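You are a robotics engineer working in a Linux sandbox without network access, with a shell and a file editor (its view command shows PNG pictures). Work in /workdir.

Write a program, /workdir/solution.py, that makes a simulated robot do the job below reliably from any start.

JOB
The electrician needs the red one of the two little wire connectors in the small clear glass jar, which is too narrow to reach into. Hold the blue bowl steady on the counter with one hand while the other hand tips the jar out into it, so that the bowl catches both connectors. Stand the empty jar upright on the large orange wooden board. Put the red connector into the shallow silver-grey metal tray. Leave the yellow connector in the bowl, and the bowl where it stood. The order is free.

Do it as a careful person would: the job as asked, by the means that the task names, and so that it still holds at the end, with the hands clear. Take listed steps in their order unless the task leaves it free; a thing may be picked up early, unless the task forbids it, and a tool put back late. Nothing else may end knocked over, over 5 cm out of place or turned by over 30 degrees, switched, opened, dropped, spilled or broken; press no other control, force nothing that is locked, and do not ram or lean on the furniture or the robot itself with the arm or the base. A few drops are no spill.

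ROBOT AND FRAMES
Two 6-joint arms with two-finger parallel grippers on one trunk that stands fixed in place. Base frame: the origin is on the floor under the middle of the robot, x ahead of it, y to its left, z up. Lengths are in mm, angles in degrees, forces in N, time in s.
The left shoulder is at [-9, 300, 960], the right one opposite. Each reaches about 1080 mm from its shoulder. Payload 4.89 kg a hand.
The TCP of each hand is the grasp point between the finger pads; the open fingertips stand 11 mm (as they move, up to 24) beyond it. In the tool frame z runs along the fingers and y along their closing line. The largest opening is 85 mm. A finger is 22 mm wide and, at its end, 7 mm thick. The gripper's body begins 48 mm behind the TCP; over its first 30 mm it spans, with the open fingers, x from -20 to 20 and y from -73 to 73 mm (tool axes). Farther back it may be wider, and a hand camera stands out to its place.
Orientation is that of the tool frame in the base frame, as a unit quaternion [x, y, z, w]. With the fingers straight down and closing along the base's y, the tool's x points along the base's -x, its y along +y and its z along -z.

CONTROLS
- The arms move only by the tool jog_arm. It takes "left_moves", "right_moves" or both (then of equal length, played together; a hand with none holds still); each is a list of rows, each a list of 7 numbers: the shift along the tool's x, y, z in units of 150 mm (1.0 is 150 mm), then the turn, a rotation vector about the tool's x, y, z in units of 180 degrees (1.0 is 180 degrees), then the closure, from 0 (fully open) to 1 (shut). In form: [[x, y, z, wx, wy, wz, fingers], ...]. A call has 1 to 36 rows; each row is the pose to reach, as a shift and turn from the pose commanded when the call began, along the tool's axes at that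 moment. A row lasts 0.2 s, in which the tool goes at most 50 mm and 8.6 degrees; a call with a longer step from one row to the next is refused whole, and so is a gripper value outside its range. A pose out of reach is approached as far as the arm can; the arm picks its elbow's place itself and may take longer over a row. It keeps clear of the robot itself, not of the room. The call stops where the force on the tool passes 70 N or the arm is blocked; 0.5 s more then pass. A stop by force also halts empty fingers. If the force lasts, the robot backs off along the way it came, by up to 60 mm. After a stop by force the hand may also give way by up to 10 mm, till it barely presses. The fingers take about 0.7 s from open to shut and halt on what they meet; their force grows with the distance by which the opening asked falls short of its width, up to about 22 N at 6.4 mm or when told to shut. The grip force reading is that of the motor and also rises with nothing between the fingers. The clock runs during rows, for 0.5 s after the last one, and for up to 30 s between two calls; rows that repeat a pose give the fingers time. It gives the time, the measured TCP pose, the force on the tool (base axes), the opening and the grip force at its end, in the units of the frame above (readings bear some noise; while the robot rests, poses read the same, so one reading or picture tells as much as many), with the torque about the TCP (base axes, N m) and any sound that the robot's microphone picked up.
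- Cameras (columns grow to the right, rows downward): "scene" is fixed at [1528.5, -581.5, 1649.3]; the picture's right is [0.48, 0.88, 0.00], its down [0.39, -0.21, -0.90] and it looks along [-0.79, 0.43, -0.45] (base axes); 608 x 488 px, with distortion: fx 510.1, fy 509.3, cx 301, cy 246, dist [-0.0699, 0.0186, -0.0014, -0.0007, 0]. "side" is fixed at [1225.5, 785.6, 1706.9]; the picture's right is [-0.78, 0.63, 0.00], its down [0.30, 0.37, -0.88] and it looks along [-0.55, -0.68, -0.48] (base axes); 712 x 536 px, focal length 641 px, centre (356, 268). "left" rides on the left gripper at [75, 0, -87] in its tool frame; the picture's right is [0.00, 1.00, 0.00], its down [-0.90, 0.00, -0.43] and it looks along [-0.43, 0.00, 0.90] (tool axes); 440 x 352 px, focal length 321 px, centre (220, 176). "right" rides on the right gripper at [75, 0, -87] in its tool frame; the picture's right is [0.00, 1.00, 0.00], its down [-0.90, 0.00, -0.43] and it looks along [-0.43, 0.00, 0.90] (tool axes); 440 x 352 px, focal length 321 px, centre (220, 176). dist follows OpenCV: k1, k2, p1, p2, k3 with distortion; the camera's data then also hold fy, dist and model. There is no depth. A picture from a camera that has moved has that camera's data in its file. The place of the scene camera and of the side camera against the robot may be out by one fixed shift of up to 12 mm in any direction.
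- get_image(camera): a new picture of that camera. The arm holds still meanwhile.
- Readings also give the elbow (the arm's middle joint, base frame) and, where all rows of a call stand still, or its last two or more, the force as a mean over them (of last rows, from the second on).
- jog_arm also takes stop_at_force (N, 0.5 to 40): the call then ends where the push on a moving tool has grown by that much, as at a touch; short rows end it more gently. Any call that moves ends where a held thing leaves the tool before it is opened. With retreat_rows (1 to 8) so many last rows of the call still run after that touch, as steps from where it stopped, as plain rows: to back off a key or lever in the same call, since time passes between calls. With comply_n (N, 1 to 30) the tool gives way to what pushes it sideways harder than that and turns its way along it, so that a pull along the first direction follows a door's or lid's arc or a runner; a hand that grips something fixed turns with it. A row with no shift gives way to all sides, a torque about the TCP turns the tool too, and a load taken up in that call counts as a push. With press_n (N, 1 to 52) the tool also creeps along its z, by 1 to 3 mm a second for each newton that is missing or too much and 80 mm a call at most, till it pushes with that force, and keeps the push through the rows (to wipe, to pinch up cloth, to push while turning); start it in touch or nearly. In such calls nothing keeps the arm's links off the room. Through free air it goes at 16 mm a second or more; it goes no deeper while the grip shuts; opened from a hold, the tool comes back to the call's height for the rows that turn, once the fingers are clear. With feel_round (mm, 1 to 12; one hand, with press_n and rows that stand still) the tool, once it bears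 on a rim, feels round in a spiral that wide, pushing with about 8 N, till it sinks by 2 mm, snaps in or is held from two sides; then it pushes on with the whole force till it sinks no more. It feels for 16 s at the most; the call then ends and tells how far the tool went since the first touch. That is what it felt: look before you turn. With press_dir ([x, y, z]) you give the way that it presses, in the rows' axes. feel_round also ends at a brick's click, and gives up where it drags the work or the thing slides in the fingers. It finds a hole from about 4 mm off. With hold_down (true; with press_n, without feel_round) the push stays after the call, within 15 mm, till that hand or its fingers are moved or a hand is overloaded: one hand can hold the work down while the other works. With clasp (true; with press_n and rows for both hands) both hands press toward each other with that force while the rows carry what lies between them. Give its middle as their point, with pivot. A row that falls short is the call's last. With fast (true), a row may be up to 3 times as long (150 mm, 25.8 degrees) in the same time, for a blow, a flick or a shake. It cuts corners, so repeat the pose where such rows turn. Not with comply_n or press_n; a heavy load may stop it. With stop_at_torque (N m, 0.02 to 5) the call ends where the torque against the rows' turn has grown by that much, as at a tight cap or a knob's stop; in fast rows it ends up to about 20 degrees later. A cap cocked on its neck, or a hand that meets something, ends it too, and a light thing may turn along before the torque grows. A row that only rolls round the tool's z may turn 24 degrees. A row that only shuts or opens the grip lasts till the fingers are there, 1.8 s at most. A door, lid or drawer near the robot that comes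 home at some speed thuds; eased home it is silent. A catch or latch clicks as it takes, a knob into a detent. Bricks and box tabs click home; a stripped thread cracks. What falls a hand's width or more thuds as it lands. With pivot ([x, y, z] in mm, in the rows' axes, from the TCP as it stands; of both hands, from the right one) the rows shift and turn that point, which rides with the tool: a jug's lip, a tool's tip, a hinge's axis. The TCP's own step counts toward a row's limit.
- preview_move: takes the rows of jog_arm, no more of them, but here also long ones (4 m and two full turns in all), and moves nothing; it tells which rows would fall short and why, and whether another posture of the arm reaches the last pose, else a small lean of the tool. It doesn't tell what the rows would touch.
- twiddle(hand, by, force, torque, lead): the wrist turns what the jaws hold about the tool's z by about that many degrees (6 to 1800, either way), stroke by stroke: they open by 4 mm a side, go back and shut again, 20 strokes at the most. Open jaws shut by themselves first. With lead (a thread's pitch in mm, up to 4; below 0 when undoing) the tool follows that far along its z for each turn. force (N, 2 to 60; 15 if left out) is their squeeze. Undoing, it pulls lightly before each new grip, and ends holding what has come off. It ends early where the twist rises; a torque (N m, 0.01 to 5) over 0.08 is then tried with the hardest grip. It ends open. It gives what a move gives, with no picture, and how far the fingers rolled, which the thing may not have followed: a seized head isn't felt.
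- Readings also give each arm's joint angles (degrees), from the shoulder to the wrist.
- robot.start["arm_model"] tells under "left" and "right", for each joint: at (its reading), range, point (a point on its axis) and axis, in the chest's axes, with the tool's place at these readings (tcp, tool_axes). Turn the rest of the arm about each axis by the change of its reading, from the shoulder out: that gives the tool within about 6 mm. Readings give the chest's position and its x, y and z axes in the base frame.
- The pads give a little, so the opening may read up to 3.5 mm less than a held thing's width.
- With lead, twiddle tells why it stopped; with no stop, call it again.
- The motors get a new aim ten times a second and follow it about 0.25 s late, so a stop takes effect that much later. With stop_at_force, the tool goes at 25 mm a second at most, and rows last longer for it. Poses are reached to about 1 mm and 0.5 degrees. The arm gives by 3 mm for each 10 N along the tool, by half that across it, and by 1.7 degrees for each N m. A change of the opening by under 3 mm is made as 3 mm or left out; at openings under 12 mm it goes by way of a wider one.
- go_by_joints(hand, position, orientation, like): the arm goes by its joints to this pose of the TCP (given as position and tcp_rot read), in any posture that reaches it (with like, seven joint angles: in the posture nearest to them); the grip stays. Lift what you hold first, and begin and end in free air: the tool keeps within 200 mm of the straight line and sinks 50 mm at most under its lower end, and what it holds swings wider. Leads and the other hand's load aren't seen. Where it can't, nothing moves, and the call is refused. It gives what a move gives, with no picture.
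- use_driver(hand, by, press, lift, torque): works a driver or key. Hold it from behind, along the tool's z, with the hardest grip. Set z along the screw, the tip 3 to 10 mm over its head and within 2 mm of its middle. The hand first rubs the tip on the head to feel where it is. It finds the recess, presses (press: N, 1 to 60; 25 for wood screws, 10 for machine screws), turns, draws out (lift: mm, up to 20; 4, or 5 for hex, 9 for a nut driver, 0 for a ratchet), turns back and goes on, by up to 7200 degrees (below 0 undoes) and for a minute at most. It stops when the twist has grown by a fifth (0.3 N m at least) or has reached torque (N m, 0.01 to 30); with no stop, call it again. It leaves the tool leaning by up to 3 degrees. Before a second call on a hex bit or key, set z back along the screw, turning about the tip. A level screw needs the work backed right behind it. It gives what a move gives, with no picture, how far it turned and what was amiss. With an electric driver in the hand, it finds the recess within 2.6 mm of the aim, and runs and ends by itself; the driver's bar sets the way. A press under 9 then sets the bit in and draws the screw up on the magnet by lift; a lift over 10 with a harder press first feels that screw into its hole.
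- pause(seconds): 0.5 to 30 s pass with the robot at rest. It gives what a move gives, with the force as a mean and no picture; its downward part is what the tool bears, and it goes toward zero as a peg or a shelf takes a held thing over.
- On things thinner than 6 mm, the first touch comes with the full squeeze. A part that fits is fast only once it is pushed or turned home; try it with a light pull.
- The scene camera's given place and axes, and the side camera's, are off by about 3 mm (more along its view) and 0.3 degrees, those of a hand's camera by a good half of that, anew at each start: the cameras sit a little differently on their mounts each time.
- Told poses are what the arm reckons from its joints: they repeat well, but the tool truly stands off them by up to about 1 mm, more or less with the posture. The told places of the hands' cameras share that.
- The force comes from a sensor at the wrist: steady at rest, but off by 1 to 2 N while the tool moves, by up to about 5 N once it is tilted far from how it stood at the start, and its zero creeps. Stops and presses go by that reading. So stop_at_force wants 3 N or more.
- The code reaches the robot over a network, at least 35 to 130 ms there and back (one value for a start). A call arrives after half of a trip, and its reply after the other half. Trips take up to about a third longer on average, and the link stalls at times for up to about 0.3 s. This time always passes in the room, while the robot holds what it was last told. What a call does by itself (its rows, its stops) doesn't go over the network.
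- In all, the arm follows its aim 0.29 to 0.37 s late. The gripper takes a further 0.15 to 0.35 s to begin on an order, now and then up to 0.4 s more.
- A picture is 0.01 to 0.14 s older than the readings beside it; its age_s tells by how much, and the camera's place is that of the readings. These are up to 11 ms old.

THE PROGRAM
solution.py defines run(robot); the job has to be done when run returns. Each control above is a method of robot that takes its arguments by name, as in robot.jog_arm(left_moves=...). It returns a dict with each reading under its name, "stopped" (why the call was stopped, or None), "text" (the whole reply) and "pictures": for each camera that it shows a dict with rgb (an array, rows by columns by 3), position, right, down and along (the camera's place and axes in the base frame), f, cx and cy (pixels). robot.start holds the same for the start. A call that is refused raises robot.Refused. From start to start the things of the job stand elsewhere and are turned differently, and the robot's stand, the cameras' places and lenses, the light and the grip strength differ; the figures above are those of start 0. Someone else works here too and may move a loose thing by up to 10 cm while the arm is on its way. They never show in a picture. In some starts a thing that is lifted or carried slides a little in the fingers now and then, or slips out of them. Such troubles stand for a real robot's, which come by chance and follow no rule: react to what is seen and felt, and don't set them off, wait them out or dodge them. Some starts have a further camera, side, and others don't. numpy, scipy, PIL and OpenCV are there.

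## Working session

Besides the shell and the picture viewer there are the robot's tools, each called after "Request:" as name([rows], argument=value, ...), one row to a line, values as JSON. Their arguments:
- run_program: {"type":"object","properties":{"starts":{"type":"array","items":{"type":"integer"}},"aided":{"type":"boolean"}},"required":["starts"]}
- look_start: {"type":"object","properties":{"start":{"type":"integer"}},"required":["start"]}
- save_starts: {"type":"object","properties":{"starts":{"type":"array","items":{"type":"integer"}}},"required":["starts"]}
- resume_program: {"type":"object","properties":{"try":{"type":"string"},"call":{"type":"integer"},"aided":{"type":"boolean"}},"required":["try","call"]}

Start 0 reads:
time: 0.0
left_position: [379.6, 82.3, 1379.5]
left_tcp_rot: [-0.001, 1.0, 0.0, 0.0]
left_contact_force: [0.0, 0.0, 0.0]
left_wrist_torque: [0.0, 0.0, 0.0]
left_opening: 85.2
left_grasp_force: 0.1
left_joint angles: [29.8, 4.5, 0.0, 48.2, 52.7, 90.0, 29.9]
left_elbow: [86.0, 396.8, 1384.1]
right_position: [313.9, -227.1, 1379.1]
right_tcp_rot: [-0.001, 1.0, 0.0, 0.0]
right_contact_force: [0.0, 0.0, 0.0]
right_wrist_torque: [0.0, 0.0, 0.0]
right_opening: 85.2
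right_grasp_force: 0.1
right_joint angles: [12.4, -15.3, 0.0, 65.4, 50.2, 90.0, 12.2]
right_elbow: [-50.8, -437.0, 1369.9]
chest position: [0.0, 0.0, 960.2]
chest axes: [[1.0, 0.0, 0.0], [0.0, 1.0, 0.0], [0.0, 0.0, 1.0]]
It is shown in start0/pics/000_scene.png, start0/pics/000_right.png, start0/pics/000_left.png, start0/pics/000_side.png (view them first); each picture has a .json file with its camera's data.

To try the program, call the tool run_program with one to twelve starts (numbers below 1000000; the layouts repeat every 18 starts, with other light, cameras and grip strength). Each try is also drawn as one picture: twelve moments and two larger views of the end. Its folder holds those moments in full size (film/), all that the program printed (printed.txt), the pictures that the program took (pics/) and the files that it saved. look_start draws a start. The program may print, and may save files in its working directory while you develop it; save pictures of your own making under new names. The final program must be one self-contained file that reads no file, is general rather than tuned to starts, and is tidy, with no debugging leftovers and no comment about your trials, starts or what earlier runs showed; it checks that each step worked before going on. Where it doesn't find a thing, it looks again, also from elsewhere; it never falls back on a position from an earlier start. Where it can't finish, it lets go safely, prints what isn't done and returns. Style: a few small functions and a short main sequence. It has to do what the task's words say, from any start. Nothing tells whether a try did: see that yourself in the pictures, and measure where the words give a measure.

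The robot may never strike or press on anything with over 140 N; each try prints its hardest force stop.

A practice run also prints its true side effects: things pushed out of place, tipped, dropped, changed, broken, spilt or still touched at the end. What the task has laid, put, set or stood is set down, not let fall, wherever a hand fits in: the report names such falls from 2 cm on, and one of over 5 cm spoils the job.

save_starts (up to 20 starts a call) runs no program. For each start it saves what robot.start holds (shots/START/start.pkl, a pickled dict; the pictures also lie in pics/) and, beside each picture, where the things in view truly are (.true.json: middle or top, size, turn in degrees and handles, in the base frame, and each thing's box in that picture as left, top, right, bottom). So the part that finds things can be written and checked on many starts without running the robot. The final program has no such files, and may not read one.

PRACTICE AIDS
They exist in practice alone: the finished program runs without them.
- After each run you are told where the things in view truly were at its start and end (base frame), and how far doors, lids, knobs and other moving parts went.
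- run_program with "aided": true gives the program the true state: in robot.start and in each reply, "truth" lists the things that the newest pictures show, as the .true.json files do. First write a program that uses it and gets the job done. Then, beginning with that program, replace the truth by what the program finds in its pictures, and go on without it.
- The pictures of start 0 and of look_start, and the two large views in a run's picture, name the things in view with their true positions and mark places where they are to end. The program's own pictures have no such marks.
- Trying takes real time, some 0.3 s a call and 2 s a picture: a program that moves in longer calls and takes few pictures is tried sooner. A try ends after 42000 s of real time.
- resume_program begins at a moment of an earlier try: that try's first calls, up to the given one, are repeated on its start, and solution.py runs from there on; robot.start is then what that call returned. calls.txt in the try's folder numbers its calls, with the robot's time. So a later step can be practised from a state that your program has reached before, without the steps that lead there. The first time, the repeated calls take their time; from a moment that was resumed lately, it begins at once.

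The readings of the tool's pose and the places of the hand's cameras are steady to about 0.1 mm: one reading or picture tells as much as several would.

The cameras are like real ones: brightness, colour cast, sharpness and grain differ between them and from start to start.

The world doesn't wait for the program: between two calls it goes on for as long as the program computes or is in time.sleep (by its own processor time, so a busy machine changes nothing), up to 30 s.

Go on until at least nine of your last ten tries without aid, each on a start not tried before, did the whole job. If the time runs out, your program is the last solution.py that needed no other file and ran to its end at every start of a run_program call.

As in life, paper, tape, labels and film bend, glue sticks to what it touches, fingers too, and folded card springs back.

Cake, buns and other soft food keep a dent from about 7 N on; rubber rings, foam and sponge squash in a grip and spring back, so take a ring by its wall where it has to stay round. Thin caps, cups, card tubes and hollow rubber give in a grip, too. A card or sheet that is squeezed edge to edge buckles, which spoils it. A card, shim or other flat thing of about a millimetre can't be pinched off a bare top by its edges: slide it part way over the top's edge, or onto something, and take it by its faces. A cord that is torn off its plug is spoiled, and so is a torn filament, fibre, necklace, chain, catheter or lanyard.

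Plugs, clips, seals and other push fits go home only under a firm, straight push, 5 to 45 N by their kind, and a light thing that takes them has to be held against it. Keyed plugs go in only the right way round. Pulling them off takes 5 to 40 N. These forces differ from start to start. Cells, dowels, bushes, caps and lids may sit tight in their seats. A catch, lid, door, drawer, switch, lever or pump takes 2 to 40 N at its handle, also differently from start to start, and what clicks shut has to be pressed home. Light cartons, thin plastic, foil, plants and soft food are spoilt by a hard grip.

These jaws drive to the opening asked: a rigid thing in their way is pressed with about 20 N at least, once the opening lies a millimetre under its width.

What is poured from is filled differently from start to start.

```bash
cd /workdir; ls -laR . | head -50; cat start0/pics/*.json
```

```text
.:
total 16
drwxr-xr-x  4 agent agent 4096 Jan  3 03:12 .
drwxr-xr-x 22 root  root  4096 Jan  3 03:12 ..
drwxr-xr-x  2 agent agent 4096 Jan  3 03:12 pics
drwxr-xr-x  3 agent agent 4096 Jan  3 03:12 start0

./pics:
total 8
drwxr-xr-x 2 agent agent 4096 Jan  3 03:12 .
drwxr-xr-x 4 agent agent 4096 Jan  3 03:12 ..

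./start0:
total 12
drwxr-xr-x 3 agent agent 4096 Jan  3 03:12 .
drwxr-xr-x 4 agent agent 4096 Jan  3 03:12 ..
drwxr-xr-x 2 agent agent 4096 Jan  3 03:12 pics

./start0/pics:
total 1500
drwxr-xr-x 2 agent agent   4096 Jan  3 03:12 .
drwxr-xr-x 3 agent agent   4096 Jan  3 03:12 ..
-rw-r--r-- 1 agent agent    193 Jan  1  1970 000_left.json
-rw-r--r-- 1 agent agent 233034 Jan  1  1970 000_left.png
-rw-r--r-- 1 agent agent    193 Jan  1  1970 000_right.json
-rw-r--r-- 1 agent agent 274250 Jan  1  1970 000_right.png
-rw-r--r-- 1 agent agent    277 Jan  1  1970 000_scene.json
-rw-r--r-- 1 agent agent 447770 Jan  1  1970 000_scene.png
-rw-r--r-- 1 agent agent    196 Jan  1  1970 000_side.json
-rw-r--r-- 1 agent agent 550837 Jan  1  1970 000_side.png
{"position": [305.5, 83.2, 1466.8], "right": [-0.0029, 1.0, -0.0013], "down": [0.9026, 0.0032, 0.4304], "along": [0.4304, 0.0001, -0.9026], "f": 321.3, "cx": 220.0, "cy": 176.0, "age_s": 0.026}{"position": [239.0, -226.8, 1465.6], "right": [-0.0032, 1.0, -0.0004], "down": [0.9025, 0.003, 0.4307], "along": [0.4307, 0.0011, -0.9025], "f": 321.3, "cx": 220.0, "cy": 176.0, "age_s": 0.03}{"position": [1528.5, -581.5, 1649.3], "right": [0.4755, 0.8797, 0.0], "down": [0.3916, -0.2117, -0.8955], "along": [-0.7877, 0.4258, -0.4452], "f": 510.1, "cx": 301.0, "cy": 246.0, "fy": 509.3, "dist": [-0.0699, 0.0186, -0.0014, -0.0007, 0], "model": "radial", "age_s": 0.027}{"position": [1225.5, 785.6, 1706.9], "right": [-0.7775, 0.6289, 0.0], "down": [0.2995, 0.3703, -0.8793], "along": [-0.553, -0.6836, -0.4763], "f": 640.7, "cx": 356.0, "cy": 268.0, "age_s": 0.042}
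```

View /workdir/start0/pics/000_scene.png

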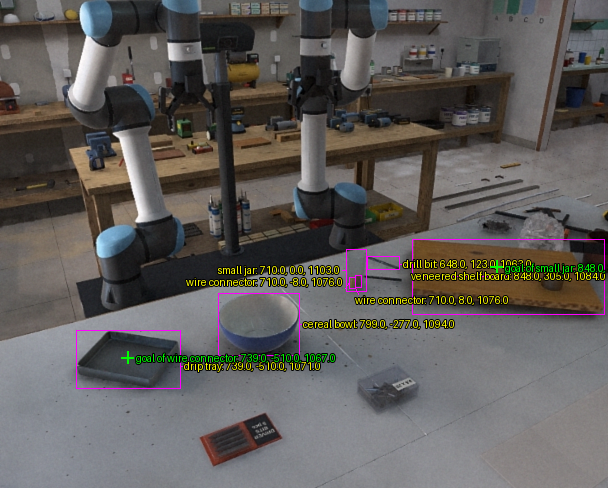

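View /workdir/start0/pics/000_right.png

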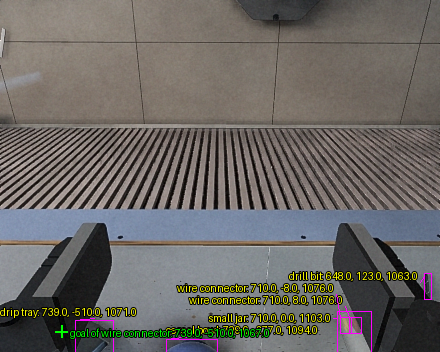

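View /workdir/start0/pics/000_left.png

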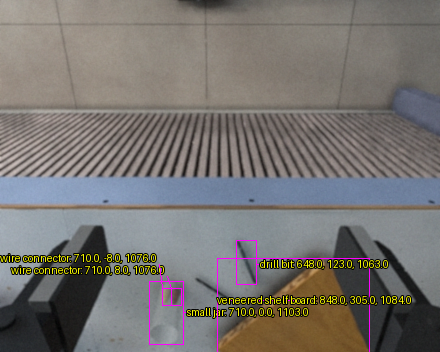

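View /workdir/start0/pics/000_side.png

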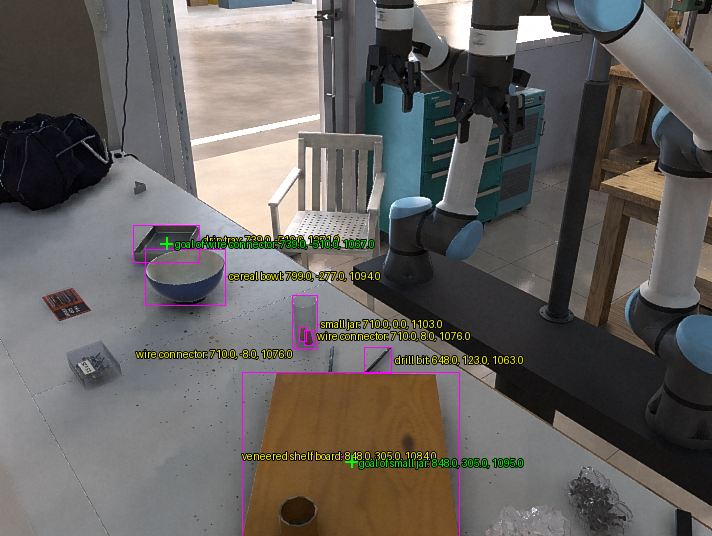

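Request:
save_starts(starts=[0,1,2,3,4,5,6,7,8,9,10,11,12,13,14,15,16,17])

```text
shots/0: start.pkl, pics/000_scene.true.json, pics/000_right.true.json, pics/000_left.true.json, pics/000_side.true.json
shots/1: start.pkl, pics/000_scene.true.json, pics/000_right.true.json, pics/000_left.true.json, pics/000_side.true.json
shots/2: start.pkl, pics/000_scene.true.json, pics/000_right.true.json, pics/000_left.true.json, pics/000_side.true.json
shots/3: start.pkl, pics/000_scene.true.json, pics/000_right.true.json, pics/000_left.true.json, pics/000_side.true.json
shots/4: start.pkl, pics/000_scene.true.json, pics/000_right.true.json, pics/000_left.true.json, pics/000_side.true.json
shots/5: start.pkl, pics/000_scene.true.json, pics/000_right.true.json, pics/000_left.true.json, pics/000_side.true.json
shots/6: start.pkl, pics/000_scene.true.json, pics/000_right.true.json, pics/000_left.true.json, pics/000_side.true.json
shots/7: start.pkl, pics/000_scene.true.json, pics/000_right.true.json, pics/000_left.true.json, pics/000_side.true.json
shots/8: start.pkl, pics/000_scene.true.json, pics/000_right.true.json, pics/000_left.true.json, pics/000_side.true.json
shots/9: start.pkl, pics/000_scene.true.json, pics/000_right.true.json, pics/000_left.true.json, pics/000_side.true.json
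shots/10: start.pkl, pics/000_scene.true.json, pics/000_right.true.json, pics/000_left.true.json, pics/000_side.true.json
shots/11: start.pkl, pics/000_scene.true.json, pics/000_right.true.json, pics/000_left.true.json, pics/000_side.true.json
shots/12: start.pkl, pics/000_scene.true.json, pics/000_right.true.json, pics/000_left.true.json, pics/000_side.true.json
shots/13: start.pkl, pics/000_scene.true.json, pics/000_right.true.json, pics/000_left.true.json, pics/000_side.true.json
shots/14: start.pkl, pics/000_scene.true.json, pics/000_right.true.json, pics/000_left.true.json, pics/000_side.true.json
shots/15: start.pkl, pics/000_scene.true.json, pics/000_right.true.json, pics/000_left.true.json, pics/000_side.true.json
shots/16: start.pkl, pics/000_scene.true.json, pics/000_right.true.json, pics/000_left.true.json, pics/000_side.true.json
shots/17: start.pkl, pics/000_scene.true.json, pics/000_right.true.json, pics/000_left.true.json, pics/000_side.true.json
```

```bash
cd /workdir; nproc; free -g; python3 -c "import cv2, scipy, numpy; print(cv2.__version__, scipy.__version__, numpy.__version__)"; python3 --version; pip list 2>/dev/null
```

```text
2
               total        used        free      shared  buff/cache   available
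Mem:               3           0           3           0           0           3
Swap:              0           0           0
4.12.0 1.16.1 2.3.5
Python 3.13.15
```

```bash
cd /workdir; ls shots/0 shots/0/pics; cat shots/0/pics/000_scene.true.json; echo; python3 -c "
import pickle
s=pickle.load(open('shots/0/start.pkl','rb'))
for k,v in s.items():
    if k=='pictures':
        for c,p in v.items(): print(c,{a:(b if a!='rgb' else b.shape) for a,b in p.items()})
    else: print(k,':',v)
"
```

```text
shots/0:
pics
start.pkl

shots/0/pics:
000_left.json
000_left.png
000_left.true.json
000_right.json
000_right.png
000_right.true.json
000_scene.json
000_scene.png
000_scene.true.json
000_side.json
000_side.png
000_side.true.json
{"time_s": 0.0, "things": [{"name": "cereal bowl", "centre": [799.0, -277.0, 1094.0], "size": [150.0, 148.0, 68.0], "yaw": 38.0, "tilt": 0, "foot_top_z": [1060.0, 1128.0], "box": [218, 293, 299, 355]}, {"name": "small jar", "centre": [710.0, 0.0, 1103.0], "size": [44.0, 44.0, 85.0], "yaw": -90.0, "tilt": 0, "foot_top_z": [1060.0, 1145.0], "box": [346, 249, 366, 291]}, {"name": "veneered shelf board", "centre": [848.0, 305.0, 1084.0], "size": [390.0, 250.0, 16.0], "yaw": -130.0, "tilt": 0, "foot_top_z": [1076.0, 1092.0], "box": [412, 239, 604, 314]}, {"name": "wire connector", "centre": [710.0, 8.0, 1076.0], "size": [16.0, 16.0, 24.0], "yaw": -90.0, "tilt": 0, "foot_top_z": [1064.0, 1088.0], "box": [355, 275, 361, 287]}, {"name": "drip tray", "centre": [739.0, -510.0, 1071.0], "size": [150.0, 110.0, 22.0], "yaw": 49.0, "tilt": 0, "foot_top_z": [1060.0, 1082.0], "box": [76, 330, 180, 388]}, {"name": "wire connector", "centre": [710.0, -8.0, 1076.0], "size": [16.0, 16.0, 24.0], "yaw": -90.0, "tilt": 0, "foot_top_z": [1064.0, 1088.0], "box": [349, 277, 355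, 288]}, {"name": "drill bit", "centre": [648.0, 123.0, 1063.0], "size": [90.0, 6.0, 5.0], "yaw": -160.0, "tilt": 0, "foot_top_z": [1060.0, 1065.0], "box": [367, 256, 399, 269]}]}
stopped : None
text : time: 0.0
left_position: [379.6, 82.3, 1379.5]
left_tcp_rot: [-0.001, 1.0, 0.0, 0.0]
left_contact_force: [0.0, 0.0, 0.0]
left_wrist_torque: [0.0, 0.0, 0.0]
left_opening: 85.2
left_grasp_force: 0.1
left_joint angles: [29.8, 4.5, 0.0, 48.2, 52.7, 90.0, 29.9]
left_elbow: [86.0, 396.8, 1384.1]
right_position: [313.9, -227.1, 1379.1]
right_tcp_rot: [-0.001, 1.0, 0.0, 0.0]
right_contact_force: [0.0, 0.0, 0.0]
right_wrist_torque: [0.0, 0.0, 0.0]
right_opening: 85.2
right_grasp_force: 0.1
right_joint angles: [12.4, -15.3, 0.0, 65.4, 50.2, 90.0, 12.2]
right_elbow: [-50.8, -437.0, 1369.9]
chest position: [0.0, 0.0, 960.2]
chest axes: [[1.0, 0.0, 0.0], [0.0, 1.0, 0.0], [0.0, 0.0, 1.0]]
time : 0.0
left_position : [379.6, 82.3, 1379.5]
left_tcp_rot : [-0.001, 1.0, 0.0, 0.0]
left_contact_force : [0.0, 0.0, 0.0]
left_wrist_torque : [0.0, 0.0, 0.0]
left_opening : 85.2
left_grasp_force : 0.1
left_joint angles : [29.8, 4.5, 0.0, 48.2, 52.7, 90.0, 29.9]
left_elbow : [86.0, 396.8, 1384.1]
right_position : [313.9, -227.1, 1379.1]
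right_tcp_rot : [-0.001, 1.0, 0.0, 0.0]
right_contact_force : [0.0, 0.0, 0.0]
right_wrist_torque : [0.0, 0.0, 0.0]
right_opening : 85.2
right_grasp_force : 0.1
right_joint angles : [12.4, -15.3, 0.0, 65.4, 50.2, 90.0, 12.2]
right_elbow : [-50.8, -437.0, 1369.9]
chest position : [0.0, 0.0, 960.2]
chest axes : [[1.0, 0.0, 0.0], [0.0, 1.0, 0.0], [0.0, 0.0, 1.0]]
scene {'position': array([1528.5, -581.5, 1649.3]), 'right': array([0.4755, 0.8797, 0.    ]), 'down': array([ 0.3916, -0.2117, -0.8955]), 'along': array([-0.7877,  0.4258, -0.4452]), 'f': 510.1, 'cx': 301.0, 'cy': 246.0, 'fy': 509.3, 'dist': array([-0.0699,  0.0186, -0.0014, -0.0007,  0.    ]), 'model': 'radial', 'age_s': 0.027, 'rgb': (488, 608, 3)}
right {'position': array([ 239. , -226.8, 1465.6]), 'right': array([-3.2e-03,  1.0e+00, -4.0e-04]), 'down': array([0.9025, 0.003 , 0.4307]), 'along': array([ 0.4307,  0.0011, -0.9025]), 'f': 321.3, 'cx': 220.0, 'cy': 176.0, 'age_s': 0.03, 'rgb': (352, 440, 3)}
left {'position': array([ 305.5,   83.2, 1466.8]), 'right': array([-0.0029,  1.    , -0.0013]), 'down': array([0.9026, 0.0032, 0.4304]), 'along': array([ 4.304e-01,  1.000e-04, -9.026e-01]), 'f': 321.3, 'cx': 220.0, 'cy': 176.0, 'age_s': 0.026, 'rgb': (352, 440, 3)}
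side {'position': array([1225.5,  785.6, 1706.9]), 'right': array([-0.7775,  0.6289,  0.    ]), 'down': array([ 0.2995,  0.3703, -0.8793]), 'along': array([-0.553 , -0.6836, -0.4763]), 'f': 640.7, 'cx': 356.0, 'cy': 268.0, 'age_s': 0.042, 'rgb': (536, 712, 3)}
arm_model : {'left': {'at': [29.81, 4.52, 0.0, 48.15, 52.69, 89.98, 29.92], 'range': [[-170.0, 170.0], [-95.0, 112.0], [0.0, 0.0], [2.0, 164.0], [-66.0, 273.0], [-170.0, 170.0], [-175.0, 175.0]], 'point': [[60.0, 420.0, 0.0], [-8.6, 300.3, 0.0], [-8.6, 300.3, 0.0], [85.6, 397.3, 423.7], [356.0, 242.3, 661.4], [292.9, 132.1, 661.4], [379.7, 82.4, 561.4]], 'axis': [[0.0, 0.0, -1.0], [0.4971, 0.8677, 0.0], [0.0, 0.0, 0.0], [0.4971, 0.8677, 0.0], [-0.4971, -0.8677, 0.0], [0.8677, -0.4971, 0.0003], [-0.0001, 0.0004, 1.0]], 'slides': [False, False, False, False, False, False, False], 'tcp': [379.7, 82.3, 419.4], 'tool_axes': [[-1.0, -0.0019, -0.0001], [-0.0019, 1.0, -0.0004], [0.0001, -0.0004, -1.0]]}, 'right': {'at': [12.36, -15.27, 0.0, 65.43, 50.18, 89.98, 12.24], 'range': [[-170.0, 170.0], [-95.0, 112.0], [0.0, 0.0], [2.0, 164.0], [-66.0, 273.0], [-170.0, 170.0], [-175.0, 175.0]], 'point': [[60.0, -420.0, 0.0], [30.5, -285.2, 0.0], [30.5, -285.2, 0.0], [-50.9, -437.1, 410.0], [243.2, -372.7, 661.1], [216.0, -248.7, 661.1], [313.7, -227.2, 561.2]], 'axis': [[0.0, 0.0, 1.0], [-0.214, 0.9768, 0.0], [0.0, 0.0, 0.0], [-0.214, 0.9768, 0.0], [0.214, -0.9768, 0.0], [-0.9768, -0.214, -0.0003], [0.0002, 0.0003, -1.0]], 'slides': [False, False, False, False, False, False, False], 'tcp': [313.7, -227.2, 419.1], 'tool_axes': [[-1.0, -0.002, -0.0002], [-0.002, 1.0, 0.0003], [0.0002, 0.0003, -1.0]]}}
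```

```bash
cd /workdir; cat > lst.py <<'E'
import json,glob,pickle,sys
for i in map(int,sys.argv[1:]):
    s=pickle.load(open(f'shots/{i}/start.pkl','rb'))
    seen={}
    for f in glob.glob(f'shots/{i}/pics/*.true.json'):
        for t in json.load(open(f))['things']:
            seen[(t['name'],tuple(t['centre']))]=t
    print('==',i,list(s['pictures']),s['left_position'],s['right_position'],s['chest position'],s['pictures']['scene']['position'],s['pictures']['scene']['rgb'].shape, s['pictures']['left']['rgb'].shape, s['pictures']['left']['f'])
    for k,t in sorted(seen.items()):
        print('   ',t['name'],t['centre'],t['size'],t['yaw'],t['tilt'],t['foot_top_z'], {a:b for a,b in t.items() if a not in('name','centre','size','yaw','tilt','foot_top_z','box')})
E
python3 lst.py $(seq 0 17)
```

```text
== 0 ['scene', 'right', 'left', 'side'] [379.6, 82.3, 1379.5] [313.9, -227.1, 1379.1] [0.0, 0.0, 960.2] [1528.5 -581.5 1649.3] (488, 608, 3) (352, 440, 3) 321.3
    cereal bowl [799.0, -277.0, 1094.0] [150.0, 148.0, 68.0] 38.0 0 [1060.0, 1128.0] {}
    drill bit [648.0, 123.0, 1063.0] [90.0, 6.0, 5.0] -160.0 0 [1060.0, 1065.0] {}
    drip tray [739.0, -510.0, 1071.0] [150.0, 110.0, 22.0] 49.0 0 [1060.0, 1082.0] {}
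    small jar [710.0, 0.0, 1103.0] [44.0, 44.0, 85.0] -90.0 0 [1060.0, 1145.0] {}
    veneered shelf board [848.0, 305.0, 1084.0] [390.0, 250.0, 16.0] -130.0 0 [1076.0, 1092.0] {}
    wire connector [710.0, -8.0, 1076.0] [16.0, 16.0, 24.0] -90.0 0 [1064.0, 1088.0] {}
    wire connector [710.0, 8.0, 1076.0] [16.0, 16.0, 24.0] -90.0 0 [1064.0, 1088.0] {}
== 1 ['scene', 'right', 'left', 'side'] [344.9, 177.6, 1378.8] [367.5, -124.1, 1378.6] [-0.0, 0.1, 960.2] [1674.4 -151.3 1556.7] (488, 608, 3) (352, 440, 3) 321.3
    cereal bowl [693.0, -67.0, 1094.0] [150.0, 148.0, 68.0] -19.0 0 [1060.0, 1128.0] {}
    drill bit [648.0, 223.0, 1063.0] [90.0, 6.0, 5.0] -160.0 0 [1060.0, 1065.0] {}
    drip tray [610.0, -365.0, 1071.0] [150.0, 110.0, 22.0] 4.0 0 [1060.0, 1082.0] {}
    small jar [710.0, 100.0, 1103.0] [44.0, 44.0, 85.0] -90.0 0 [1060.0, 1145.0] {}
    veneered shelf board [848.0, 405.0, 1084.0] [390.0, 250.0, 16.0] -130.0 0 [1076.0, 1092.0] {}
    wire connector [710.0, 92.0, 1076.0] [16.0, 16.0, 24.0] -90.0 0 [1064.0, 1088.0] {}
    wire connector [710.0, 108.0, 1076.0] [16.0, 16.0, 24.0] -90.0 0 [1064.0, 1088.0] {}
== 2 ['scene', 'right', 'left', 'side'] [354.8, 157.1, 1379.1] [350.0, -168.5, 1378.5] [-0.2, -0.1, 960.0] [ 302.8 -854.  1466.8] (488, 608, 3) (352, 440, 3) 321.3
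    cereal bowl [747.0, -166.0, 1094.0] [150.0, 148.0, 68.0] 162.0 0 [1060.0, 1128.0] {}
    drill bit [648.0, 223.0, 1063.0] [90.0, 6.0, 5.0] -160.0 0 [1060.0, 1065.0] {}
    drip tray [744.0, -370.0, 1071.0] [150.0, 110.0, 22.0] -40.0 0 [1060.0, 1082.0] {}
    small jar [710.0, 100.0, 1103.0] [44.0, 44.0, 85.0] -90.0 0 [1060.0, 1145.0] {}
    veneered shelf board [848.0, 405.0, 1084.0] [390.0, 250.0, 16.0] -130.0 0 [1076.0, 1092.0] {}
    wire connector [710.0, 92.0, 1076.0] [16.0, 16.0, 24.0] -90.0 0 [1064.0, 1088.0] {}
    wire connector [710.0, 108.0, 1076.0] [16.0, 16.0, 24.0] -90.0 0 [1064.0, 1088.0] {}
== 3 ['scene', 'right', 'left', 'side'] [363.2, 136.5, 1378.6] [365.1, -130.8, 1420.4] [0.1, 0.1, 960.1] [1499.8  253.1 1919.7] (488, 608, 3) (352, 440, 3) 321.3
    cereal bowl [688.0, -42.0, 1094.0] [150.0, 148.0, 68.0] -51.0 0 [1060.0, 1128.0] {}
    drill bit [648.0, 223.0, 1063.0] [90.0, 6.0, 5.0] -160.0 0 [1060.0, 1065.0] {}
    drip tray [636.0, -335.0, 1071.0] [150.0, 110.0, 22.0] 42.0 0 [1060.0, 1082.0] {}
    small jar [710.0, 100.0, 1103.0] [44.0, 44.0, 85.0] -90.0 0 [1060.0, 1145.0] {}
    veneered shelf board [848.0, 405.0, 1084.0] [390.0, 250.0, 16.0] -130.0 0 [1076.0, 1092.0] {}
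    wire connector [710.0, 92.0, 1076.0] [16.0, 16.0, 24.0] -90.0 0 [1064.0, 1088.0] {}
    wire connector [710.0, 108.0, 1076.0] [16.0, 16.0, 24.0] -90.0 0 [1064.0, 1088.0] {}
== 4 ['scene', 'right', 'left', 'side'] [356.7, 153.5, 1378.8] [374.3, -102.7, 1378.8] [0.1, -0.1, 960.0] [1160.   977.2 1816.6] (488, 608, 3) (352, 440, 3) 321.3
    cereal bowl [794.0, -128.0, 1094.0] [150.0, 148.0, 68.0] -180.0 0 [1060.0, 1128.0] {}
    drip tray [731.0, -416.0, 1071.0] [150.0, 110.0, 22.0] -58.0 0 [1060.0, 1082.0] {}
    small jar [710.0, 200.0, 1103.0] [44.0, 44.0, 85.0] -90.0 0 [1060.0, 1145.0] {}
    veneered shelf board [848.0, 505.0, 1084.0] [390.0, 250.0, 16.0] -130.0 0 [1076.0, 1092.0] {}
    wire connector [710.0, 192.0, 1076.0] [16.0, 16.0, 24.0] -90.0 0 [1064.0, 1088.0] {}
    wire connector [710.0, 208.0, 1076.0] [16.0, 16.0, 24.0] -90.0 0 [1064.0, 1088.0] {}
== 5 ['scene', 'right', 'left', 'side'] [377.9, 88.4, 1378.8] [321.9, -216.6, 1378.8] [-0.0, -0.0, 960.1] [1386.6  684.  1566.8] (488, 608, 3) (352, 440, 3) 321.3
    cereal bowl [760.0, -222.0, 1094.0] [150.0, 148.0, 68.0] -4.0 0 [1060.0, 1128.0] {}
    drill bit [548.0, 123.0, 1063.0] [90.0, 6.0, 5.0] -160.0 0 [1060.0, 1065.0] {}
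    drill bit [611.0, 75.0, 1063.0] [90.0, 6.0, 5.0] -130.0 0 [1060.0, 1065.0] {}
    drip tray [595.0, -620.0, 1071.0] [150.0, 110.0, 22.0] 140.0 0 [1060.0, 1082.0] {}
    small jar [610.0, 0.0, 1103.0] [44.0, 44.0, 85.0] -90.0 0 [1060.0, 1145.0] {}
    veneered shelf board [748.0, 305.0, 1084.0] [390.0, 250.0, 16.0] -130.0 0 [1076.0, 1092.0] {}
    wire connector [610.0, -8.0, 1076.0] [16.0, 16.0, 24.0] -90.0 0 [1064.0, 1088.0] {}
    wire connector [610.0, 8.0, 1076.0] [16.0, 16.0, 24.0] -90.0 0 [1064.0, 1088.0] {}
== 6 ['scene', 'right', 'left', 'side'] [373.9, 104.4, 1378.9] [356.2, -153.0, 1379.1] [-0.0, -0.1, 960.1] [1198.3  895.9 1708.1] (488, 608, 3) (352, 440, 3) 321.3
    cereal bowl [773.0, -178.0, 1094.0] [150.0, 148.0, 68.0] 45.0 0 [1060.0, 1128.0] {}
    drill bit [648.0, 223.0, 1063.0] [90.0, 6.0, 5.0] -160.0 0 [1060.0, 1065.0] {}
    drip tray [685.0, -394.0, 1071.0] [150.0, 110.0, 22.0] 161.0 0 [1060.0, 1082.0] {}
    small jar [710.0, 100.0, 1103.0] [44.0, 44.0, 85.0] -90.0 0 [1060.0, 1145.0] {}
    veneered shelf board [848.0, 405.0, 1084.0] [390.0, 250.0, 16.0] -130.0 0 [1076.0, 1092.0] {}
    wire connector [710.0, 92.0, 1076.0] [16.0, 16.0, 24.0] -90.0 0 [1064.0, 1088.0] {}
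    wire connector [710.0, 108.0, 1076.0] [16.0, 16.0, 24.0] -90.0 0 [1064.0, 1088.0] {}
== 7 ['scene', 'right', 'left', 'side'] [341.9, 183.1, 1378.2] [379.8, -78.5, 1379.5] [-0.1, -0.0, 960.0] [1382.3  390.1 2151.8] (488, 608, 3) (352, 440, 3) 321.3
    cereal bowl [644.0, 24.0, 1094.0] [150.0, 148.0, 68.0] 130.0 0 [1060.0, 1128.0] {}
    drip tray [804.0, -449.0, 1071.0] [150.0, 110.0, 22.0] -106.0 0 [1060.0, 1082.0] {}
    small jar [710.0, 200.0, 1103.0] [44.0, 44.0, 85.0] -90.0 0 [1060.0, 1145.0] {}
    veneered shelf board [848.0, 505.0, 1084.0] [390.0, 250.0, 16.0] -130.0 0 [1076.0, 1092.0] {}
    wire connector [710.0, 192.0, 1076.0] [16.0, 16.0, 24.0] -90.0 0 [1064.0, 1088.0] {}
    wire connector [710.0, 208.0, 1076.0] [16.0, 16.0, 24.0] -90.0 0 [1064.0, 1088.0] {}
== 8 ['scene', 'right', 'left', 'side'] [375.3, 98.3, 1408.9] [343.4, -179.5, 1378.4] [-0.0, -0.1, 959.9] [  796.6 -1012.   1870.5] (488, 608, 3) (352, 440, 3) 321.3
    cereal bowl [698.0, -124.0, 1094.0] [150.0, 148.0, 68.0] -174.0 0 [1060.0, 1128.0] {}
    drill bit [598.0, 173.0, 1063.0] [90.0, 6.0, 5.0] -160.0 0 [1060.0, 1065.0] {}
    drip tray [637.0, -608.0, 1071.0] [150.0, 110.0, 22.0] -134.0 0 [1060.0, 1082.0] {}
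    small jar [660.0, 50.0, 1103.0] [44.0, 44.0, 85.0] -90.0 0 [1060.0, 1145.0] {}
    veneered shelf board [798.0, 355.0, 1084.0] [390.0, 250.0, 16.0] -130.0 0 [1076.0, 1092.0] {}
    wire connector [660.0, 42.0, 1076.0] [16.0, 16.0, 24.0] -90.0 0 [1064.0, 1088.0] {}
    wire connector [660.0, 58.0, 1076.0] [16.0, 16.0, 24.0] -90.0 0 [1064.0, 1088.0] {}
== 9 ['scene', 'right', 'left', 'side'] [362.1, 138.2, 1379.1] [340.6, -186.2, 1378.8] [-0.1, -0.1, 960.0] [1385.   823.3 1449.7] (488, 608, 3) (352, 440, 3) 321.3
    cereal bowl [707.0, -115.0, 1094.0] [150.0, 148.0, 68.0] 155.0 0 [1060.0, 1128.0] {}
    drill bit [648.0, 173.0, 1063.0] [90.0, 6.0, 5.0] -160.0 0 [1060.0, 1065.0] {}
    drip tray [799.0, -374.0, 1071.0] [150.0, 110.0, 22.0] 29.0 0 [1060.0, 1082.0] {}
    small jar [710.0, 50.0, 1103.0] [44.0, 44.0, 85.0] -90.0 0 [1060.0, 1145.0] {}
    veneered shelf board [848.0, 355.0, 1084.0] [390.0, 250.0, 16.0] -130.0 0 [1076.0, 1092.0] {}
    wire connector [710.0, 42.0, 1076.0] [16.0, 16.0, 24.0] -90.0 0 [1064.0, 1088.0] {}
    wire connector [710.0, 58.0, 1076.0] [16.0, 16.0, 24.0] -90.0 0 [1064.0, 1088.0] {}
== 10 ['scene', 'right', 'left', 'side'] [382.0, 69.3, 1378.6] [343.0, -180.3, 1379.0] [-0.0, -0.1, 960.0] [1280.2  607.9 1944.7] (488, 608, 3) (352, 440, 3) 321.3
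    cereal bowl [685.0, -224.0, 1094.0] [150.0, 148.0, 68.0] -149.0 0 [1060.0, 1128.0] {}
    drill bit [648.0, 123.0, 1063.0] [90.0, 6.0, 5.0] -160.0 0 [1060.0, 1065.0] {}
    drip tray [738.0, -668.0, 1071.0] [150.0, 110.0, 22.0] -16.0 0 [1060.0, 1082.0] {}
    small jar [710.0, 0.0, 1103.0] [44.0, 44.0, 85.0] -90.0 0 [1060.0, 1145.0] {}
    veneered shelf board [848.0, 305.0, 1084.0] [390.0, 250.0, 16.0] -130.0 0 [1076.0, 1092.0] {}
    wire connector [710.0, -8.0, 1076.0] [16.0, 16.0, 24.0] -90.0 0 [1064.0, 1088.0] {}
    wire connector [710.0, 8.0, 1076.0] [16.0, 16.0, 24.0] -90.0 0 [1064.0, 1088.0] {}
== 11 ['scene', 'right', 'left', 'side'] [359.9, 144.4, 1378.8] [353.0, -161.8, 1378.6] [0.2, -0.0, 959.9] [1370.3  815.5 1557.5] (488, 608, 3) (352, 440, 3) 321.3
    cereal bowl [711.0, -110.0, 1094.0] [150.0, 148.0, 68.0] -53.0 0 [1060.0, 1128.0] {}
    drill bit [648.0, 173.0, 1063.0] [90.0, 6.0, 5.0] -160.0 0 [1060.0, 1065.0] {}
    drip tray [721.0, -641.0, 1071.0] [150.0, 110.0, 22.0] 148.0 0 [1060.0, 1082.0] {}
    small jar [710.0, 50.0, 1103.0] [44.0, 44.0, 85.0] -90.0 0 [1060.0, 1145.0] {}
    veneered shelf board [848.0, 355.0, 1084.0] [390.0, 250.0, 16.0] -130.0 0 [1076.0, 1092.0] {}
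    wire connector [710.0, 42.0, 1076.0] [16.0, 16.0, 24.0] -90.0 0 [1064.0, 1088.0] {}
    wire connector [710.0, 58.0, 1076.0] [16.0, 16.0, 24.0] -90.0 0 [1064.0, 1088.0] {}
== 12 ['scene', 'right', 'left', 'side'] [349.9, 167.2, 1405.7] [375.7, -98.9, 1378.3] [0.1, 0.1, 960.0] [1201.7  650.3 2147.5] (488, 608, 3) (352, 440, 3) 321.3
    cereal bowl [748.0, 41.0, 1094.0] [150.0, 148.0, 68.0] -80.0 0 [1060.0, 1128.0] {}
    drip tray [830.0, -389.0, 1071.0] [150.0, 110.0, 22.0] 122.0 0 [1060.0, 1082.0] {}
    small jar [710.0, 200.0, 1103.0] [44.0, 44.0, 85.0] -90.0 0 [1060.0, 1145.0] {}
    veneered shelf board [848.0, 505.0, 1084.0] [390.0, 250.0, 16.0] -130.0 0 [1076.0, 1092.0] {}
    wire connector [710.0, 192.0, 1076.0] [16.0, 16.0, 24.0] -90.0 0 [1064.0, 1088.0] {}
    wire connector [710.0, 208.0, 1076.0] [16.0, 16.0, 24.0] -90.0 0 [1064.0, 1088.0] {}
== 13 ['scene', 'right', 'left', 'side'] [356.4, 151.7, 1379.2] [353.7, -159.6, 1378.8] [-0.1, -0.1, 960.0] [1137.   884.6 1870.6] (488, 608, 3) (352, 440, 3) 321.3
    cereal bowl [778.0, -12.0, 1094.0] [150.0, 148.0, 68.0] -180.0 0 [1060.0, 1128.0] {}
    drill bit [648.0, 223.0, 1063.0] [90.0, 6.0, 5.0] -160.0 0 [1060.0, 1065.0] {}
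    drip tray [865.0, -381.0, 1071.0] [150.0, 110.0, 22.0] 66.0 0 [1060.0, 1082.0] {}
    small jar [710.0, 100.0, 1103.0] [44.0, 44.0, 85.0] -90.0 0 [1060.0, 1145.0] {}
    veneered shelf board [848.0, 405.0, 1084.0] [390.0, 250.0, 16.0] -130.0 0 [1076.0, 1092.0] {}
    wire connector [710.0, 92.0, 1076.0] [16.0, 16.0, 24.0] -90.0 0 [1064.0, 1088.0] {}
    wire connector [710.0, 108.0, 1076.0] [16.0, 16.0, 24.0] -90.0 0 [1064.0, 1088.0] {}
== 14 ['scene', 'right', 'left', 'side'] [346.3, 174.8, 1410.5] [377.5, -90.2, 1378.3] [0.0, 0.1, 960.0] [1415.7  -77.1 2126.7] (488, 608, 3) (352, 440, 3) 321.3
    cereal bowl [678.0, -63.0, 1094.0] [150.0, 148.0, 68.0] -29.0 0 [1060.0, 1128.0] {}
    drip tray [772.0, -410.0, 1071.0] [150.0, 110.0, 22.0] -120.0 0 [1060.0, 1082.0] {}
    small jar [710.0, 200.0, 1103.0] [44.0, 44.0, 85.0] -90.0 0 [1060.0, 1145.0] {}
    veneered shelf board [848.0, 505.0, 1084.0] [390.0, 250.0, 16.0] -130.0 0 [1076.0, 1092.0] {}
    wire connector [710.0, 192.0, 1076.0] [16.0, 16.0, 24.0] -90.0 0 [1064.0, 1088.0] {}
    wire connector [710.0, 208.0, 1076.0] [16.0, 16.0, 24.0] -90.0 0 [1064.0, 1088.0] {}
== 15 ['scene', 'right', 'left', 'side'] [360.1, 144.5, 1378.8] [356.6, -151.9, 1378.8] [-0.1, -0.1, 960.0] [1363.7  187.7 2194.1] (488, 608, 3) (352, 440, 3) 321.3
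    cereal bowl [769.0, -153.0, 1094.0] [150.0, 148.0, 68.0] 93.0 0 [1060.0, 1128.0] {}
    drip tray [786.0, -438.0, 1071.0] [150.0, 110.0, 22.0] -94.0 0 [1060.0, 1082.0] {}
    small jar [710.0, 200.0, 1103.0] [44.0, 44.0, 85.0] -90.0 0 [1060.0, 1145.0] {}
    veneered shelf board [848.0, 505.0, 1084.0] [390.0, 250.0, 16.0] -130.0 0 [1076.0, 1092.0] {}
    wire connector [710.0, 192.0, 1076.0] [16.0, 16.0, 24.0] -90.0 0 [1064.0, 1088.0] {}
    wire connector [710.0, 208.0, 1076.0] [16.0, 16.0, 24.0] -90.0 0 [1064.0, 1088.0] {}
== 16 ['scene', 'right', 'left', 'side'] [316.2, 225.2, 1378.9] [368.9, -119.8, 1378.9] [0.1, -0.0, 960.0] [1195.8 1069.3 1513.9] (488, 608, 3) (352, 440, 3) 321.3
    cereal bowl [802.0, 28.0, 1094.0] [150.0, 148.0, 68.0] -12.0 0 [1060.0, 1128.0] {}
    drip tray [700.0, -425.0, 1071.0] [150.0, 110.0, 22.0] 120.0 0 [1060.0, 1082.0] {}
    small jar [710.0, 200.0, 1103.0] [44.0, 44.0, 85.0] -90.0 0 [1060.0, 1145.0] {}
    veneered shelf board [848.0, 505.0, 1084.0] [390.0, 250.0, 16.0] -130.0 0 [1076.0, 1092.0] {}
    wire connector [710.0, 192.0, 1076.0] [16.0, 16.0, 24.0] -90.0 0 [1064.0, 1088.0] {}
    wire connector [710.0, 208.0, 1076.0] [16.0, 16.0, 24.0] -90.0 0 [1064.0, 1088.0] {}
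== 17 ['scene', 'right', 'left', 'side'] [374.5, 102.8, 1378.2] [323.6, -214.2, 1416.4] [-0.1, 0.0, 959.9] [1163.3  499.  2055. ] (488, 608, 3) (352, 440, 3) 321.3
    cereal bowl [671.0, -162.0, 1094.0] [150.0, 148.0, 68.0] -121.0 0 [1060.0, 1128.0] {}
    drill bit [548.0, 123.0, 1063.0] [90.0, 6.0, 5.0] -160.0 0 [1060.0, 1065.0] {}
    drill bit [611.0, 75.0, 1063.0] [90.0, 6.0, 5.0] -130.0 0 [1060.0, 1065.0] {}
    drip tray [608.0, -553.0, 1071.0] [150.0, 110.0, 22.0] 116.0 0 [1060.0, 1082.0] {}
    small jar [610.0, 0.0, 1103.0] [44.0, 44.0, 85.0] -90.0 0 [1060.0, 1145.0] {}
    veneered shelf board [748.0, 305.0, 1084.0] [390.0, 250.0, 16.0] -130.0 0 [1076.0, 1092.0] {}
    wire connector [610.0, -8.0, 1076.0] [16.0, 16.0, 24.0] -90.0 0 [1064.0, 1088.0] {}
    wire connector [610.0, 8.0, 1076.0] [16.0, 16.0, 24.0] -90.0 0 [1064.0, 1088.0] {}
```

```bash
cd /workdir; mkdir -p v; cat > mont.py <<'E'
import cv2,sys,numpy as np
def mont(ims,cols,w=None):
    H=max(i.shape[0] for i in ims);W=max(i.shape[1] for i in ims)
    rows=(len(ims)+cols-1)//cols
    o=np.zeros((rows*H,cols*W,3),np.uint8)
    for k,i in enumerate(ims):
        o[k//cols*H:k//cols*H+i.shape[0],k%cols*W:k%cols*W+i.shape[1]]=i
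    return o
if __name__=='__main__':
    out=sys.argv[1];cols=int(sys.argv[2]);sc=float(sys.argv[3])
    ims=[]
    for f in sys.argv[4:]:
        i=cv2.imread(f); i=cv2.resize(i,None,fx=sc,fy=sc,interpolation=cv2.INTER_CUBIC if sc>1 else cv2.INTER_AREA)
        cv2.putText(i,f[-34:],(4,14),0,0.45,(0,255,255),1); ims.append(i)
    cv2.imwrite(out,mont(ims,cols))
E
python3 mont.py v/a.png 3 1 shots/{0,1,2,3,4,5}/pics/000_scene.png;python3 mont.py v/b.png 3 1 shots/{6,7,8,9,10,11}/pics/000_scene.png;python3 mont.py v/c.png 3 1 shots/{12,13,14,15,16,17}/pics/000_scene.png
```

```text
(no output)
```

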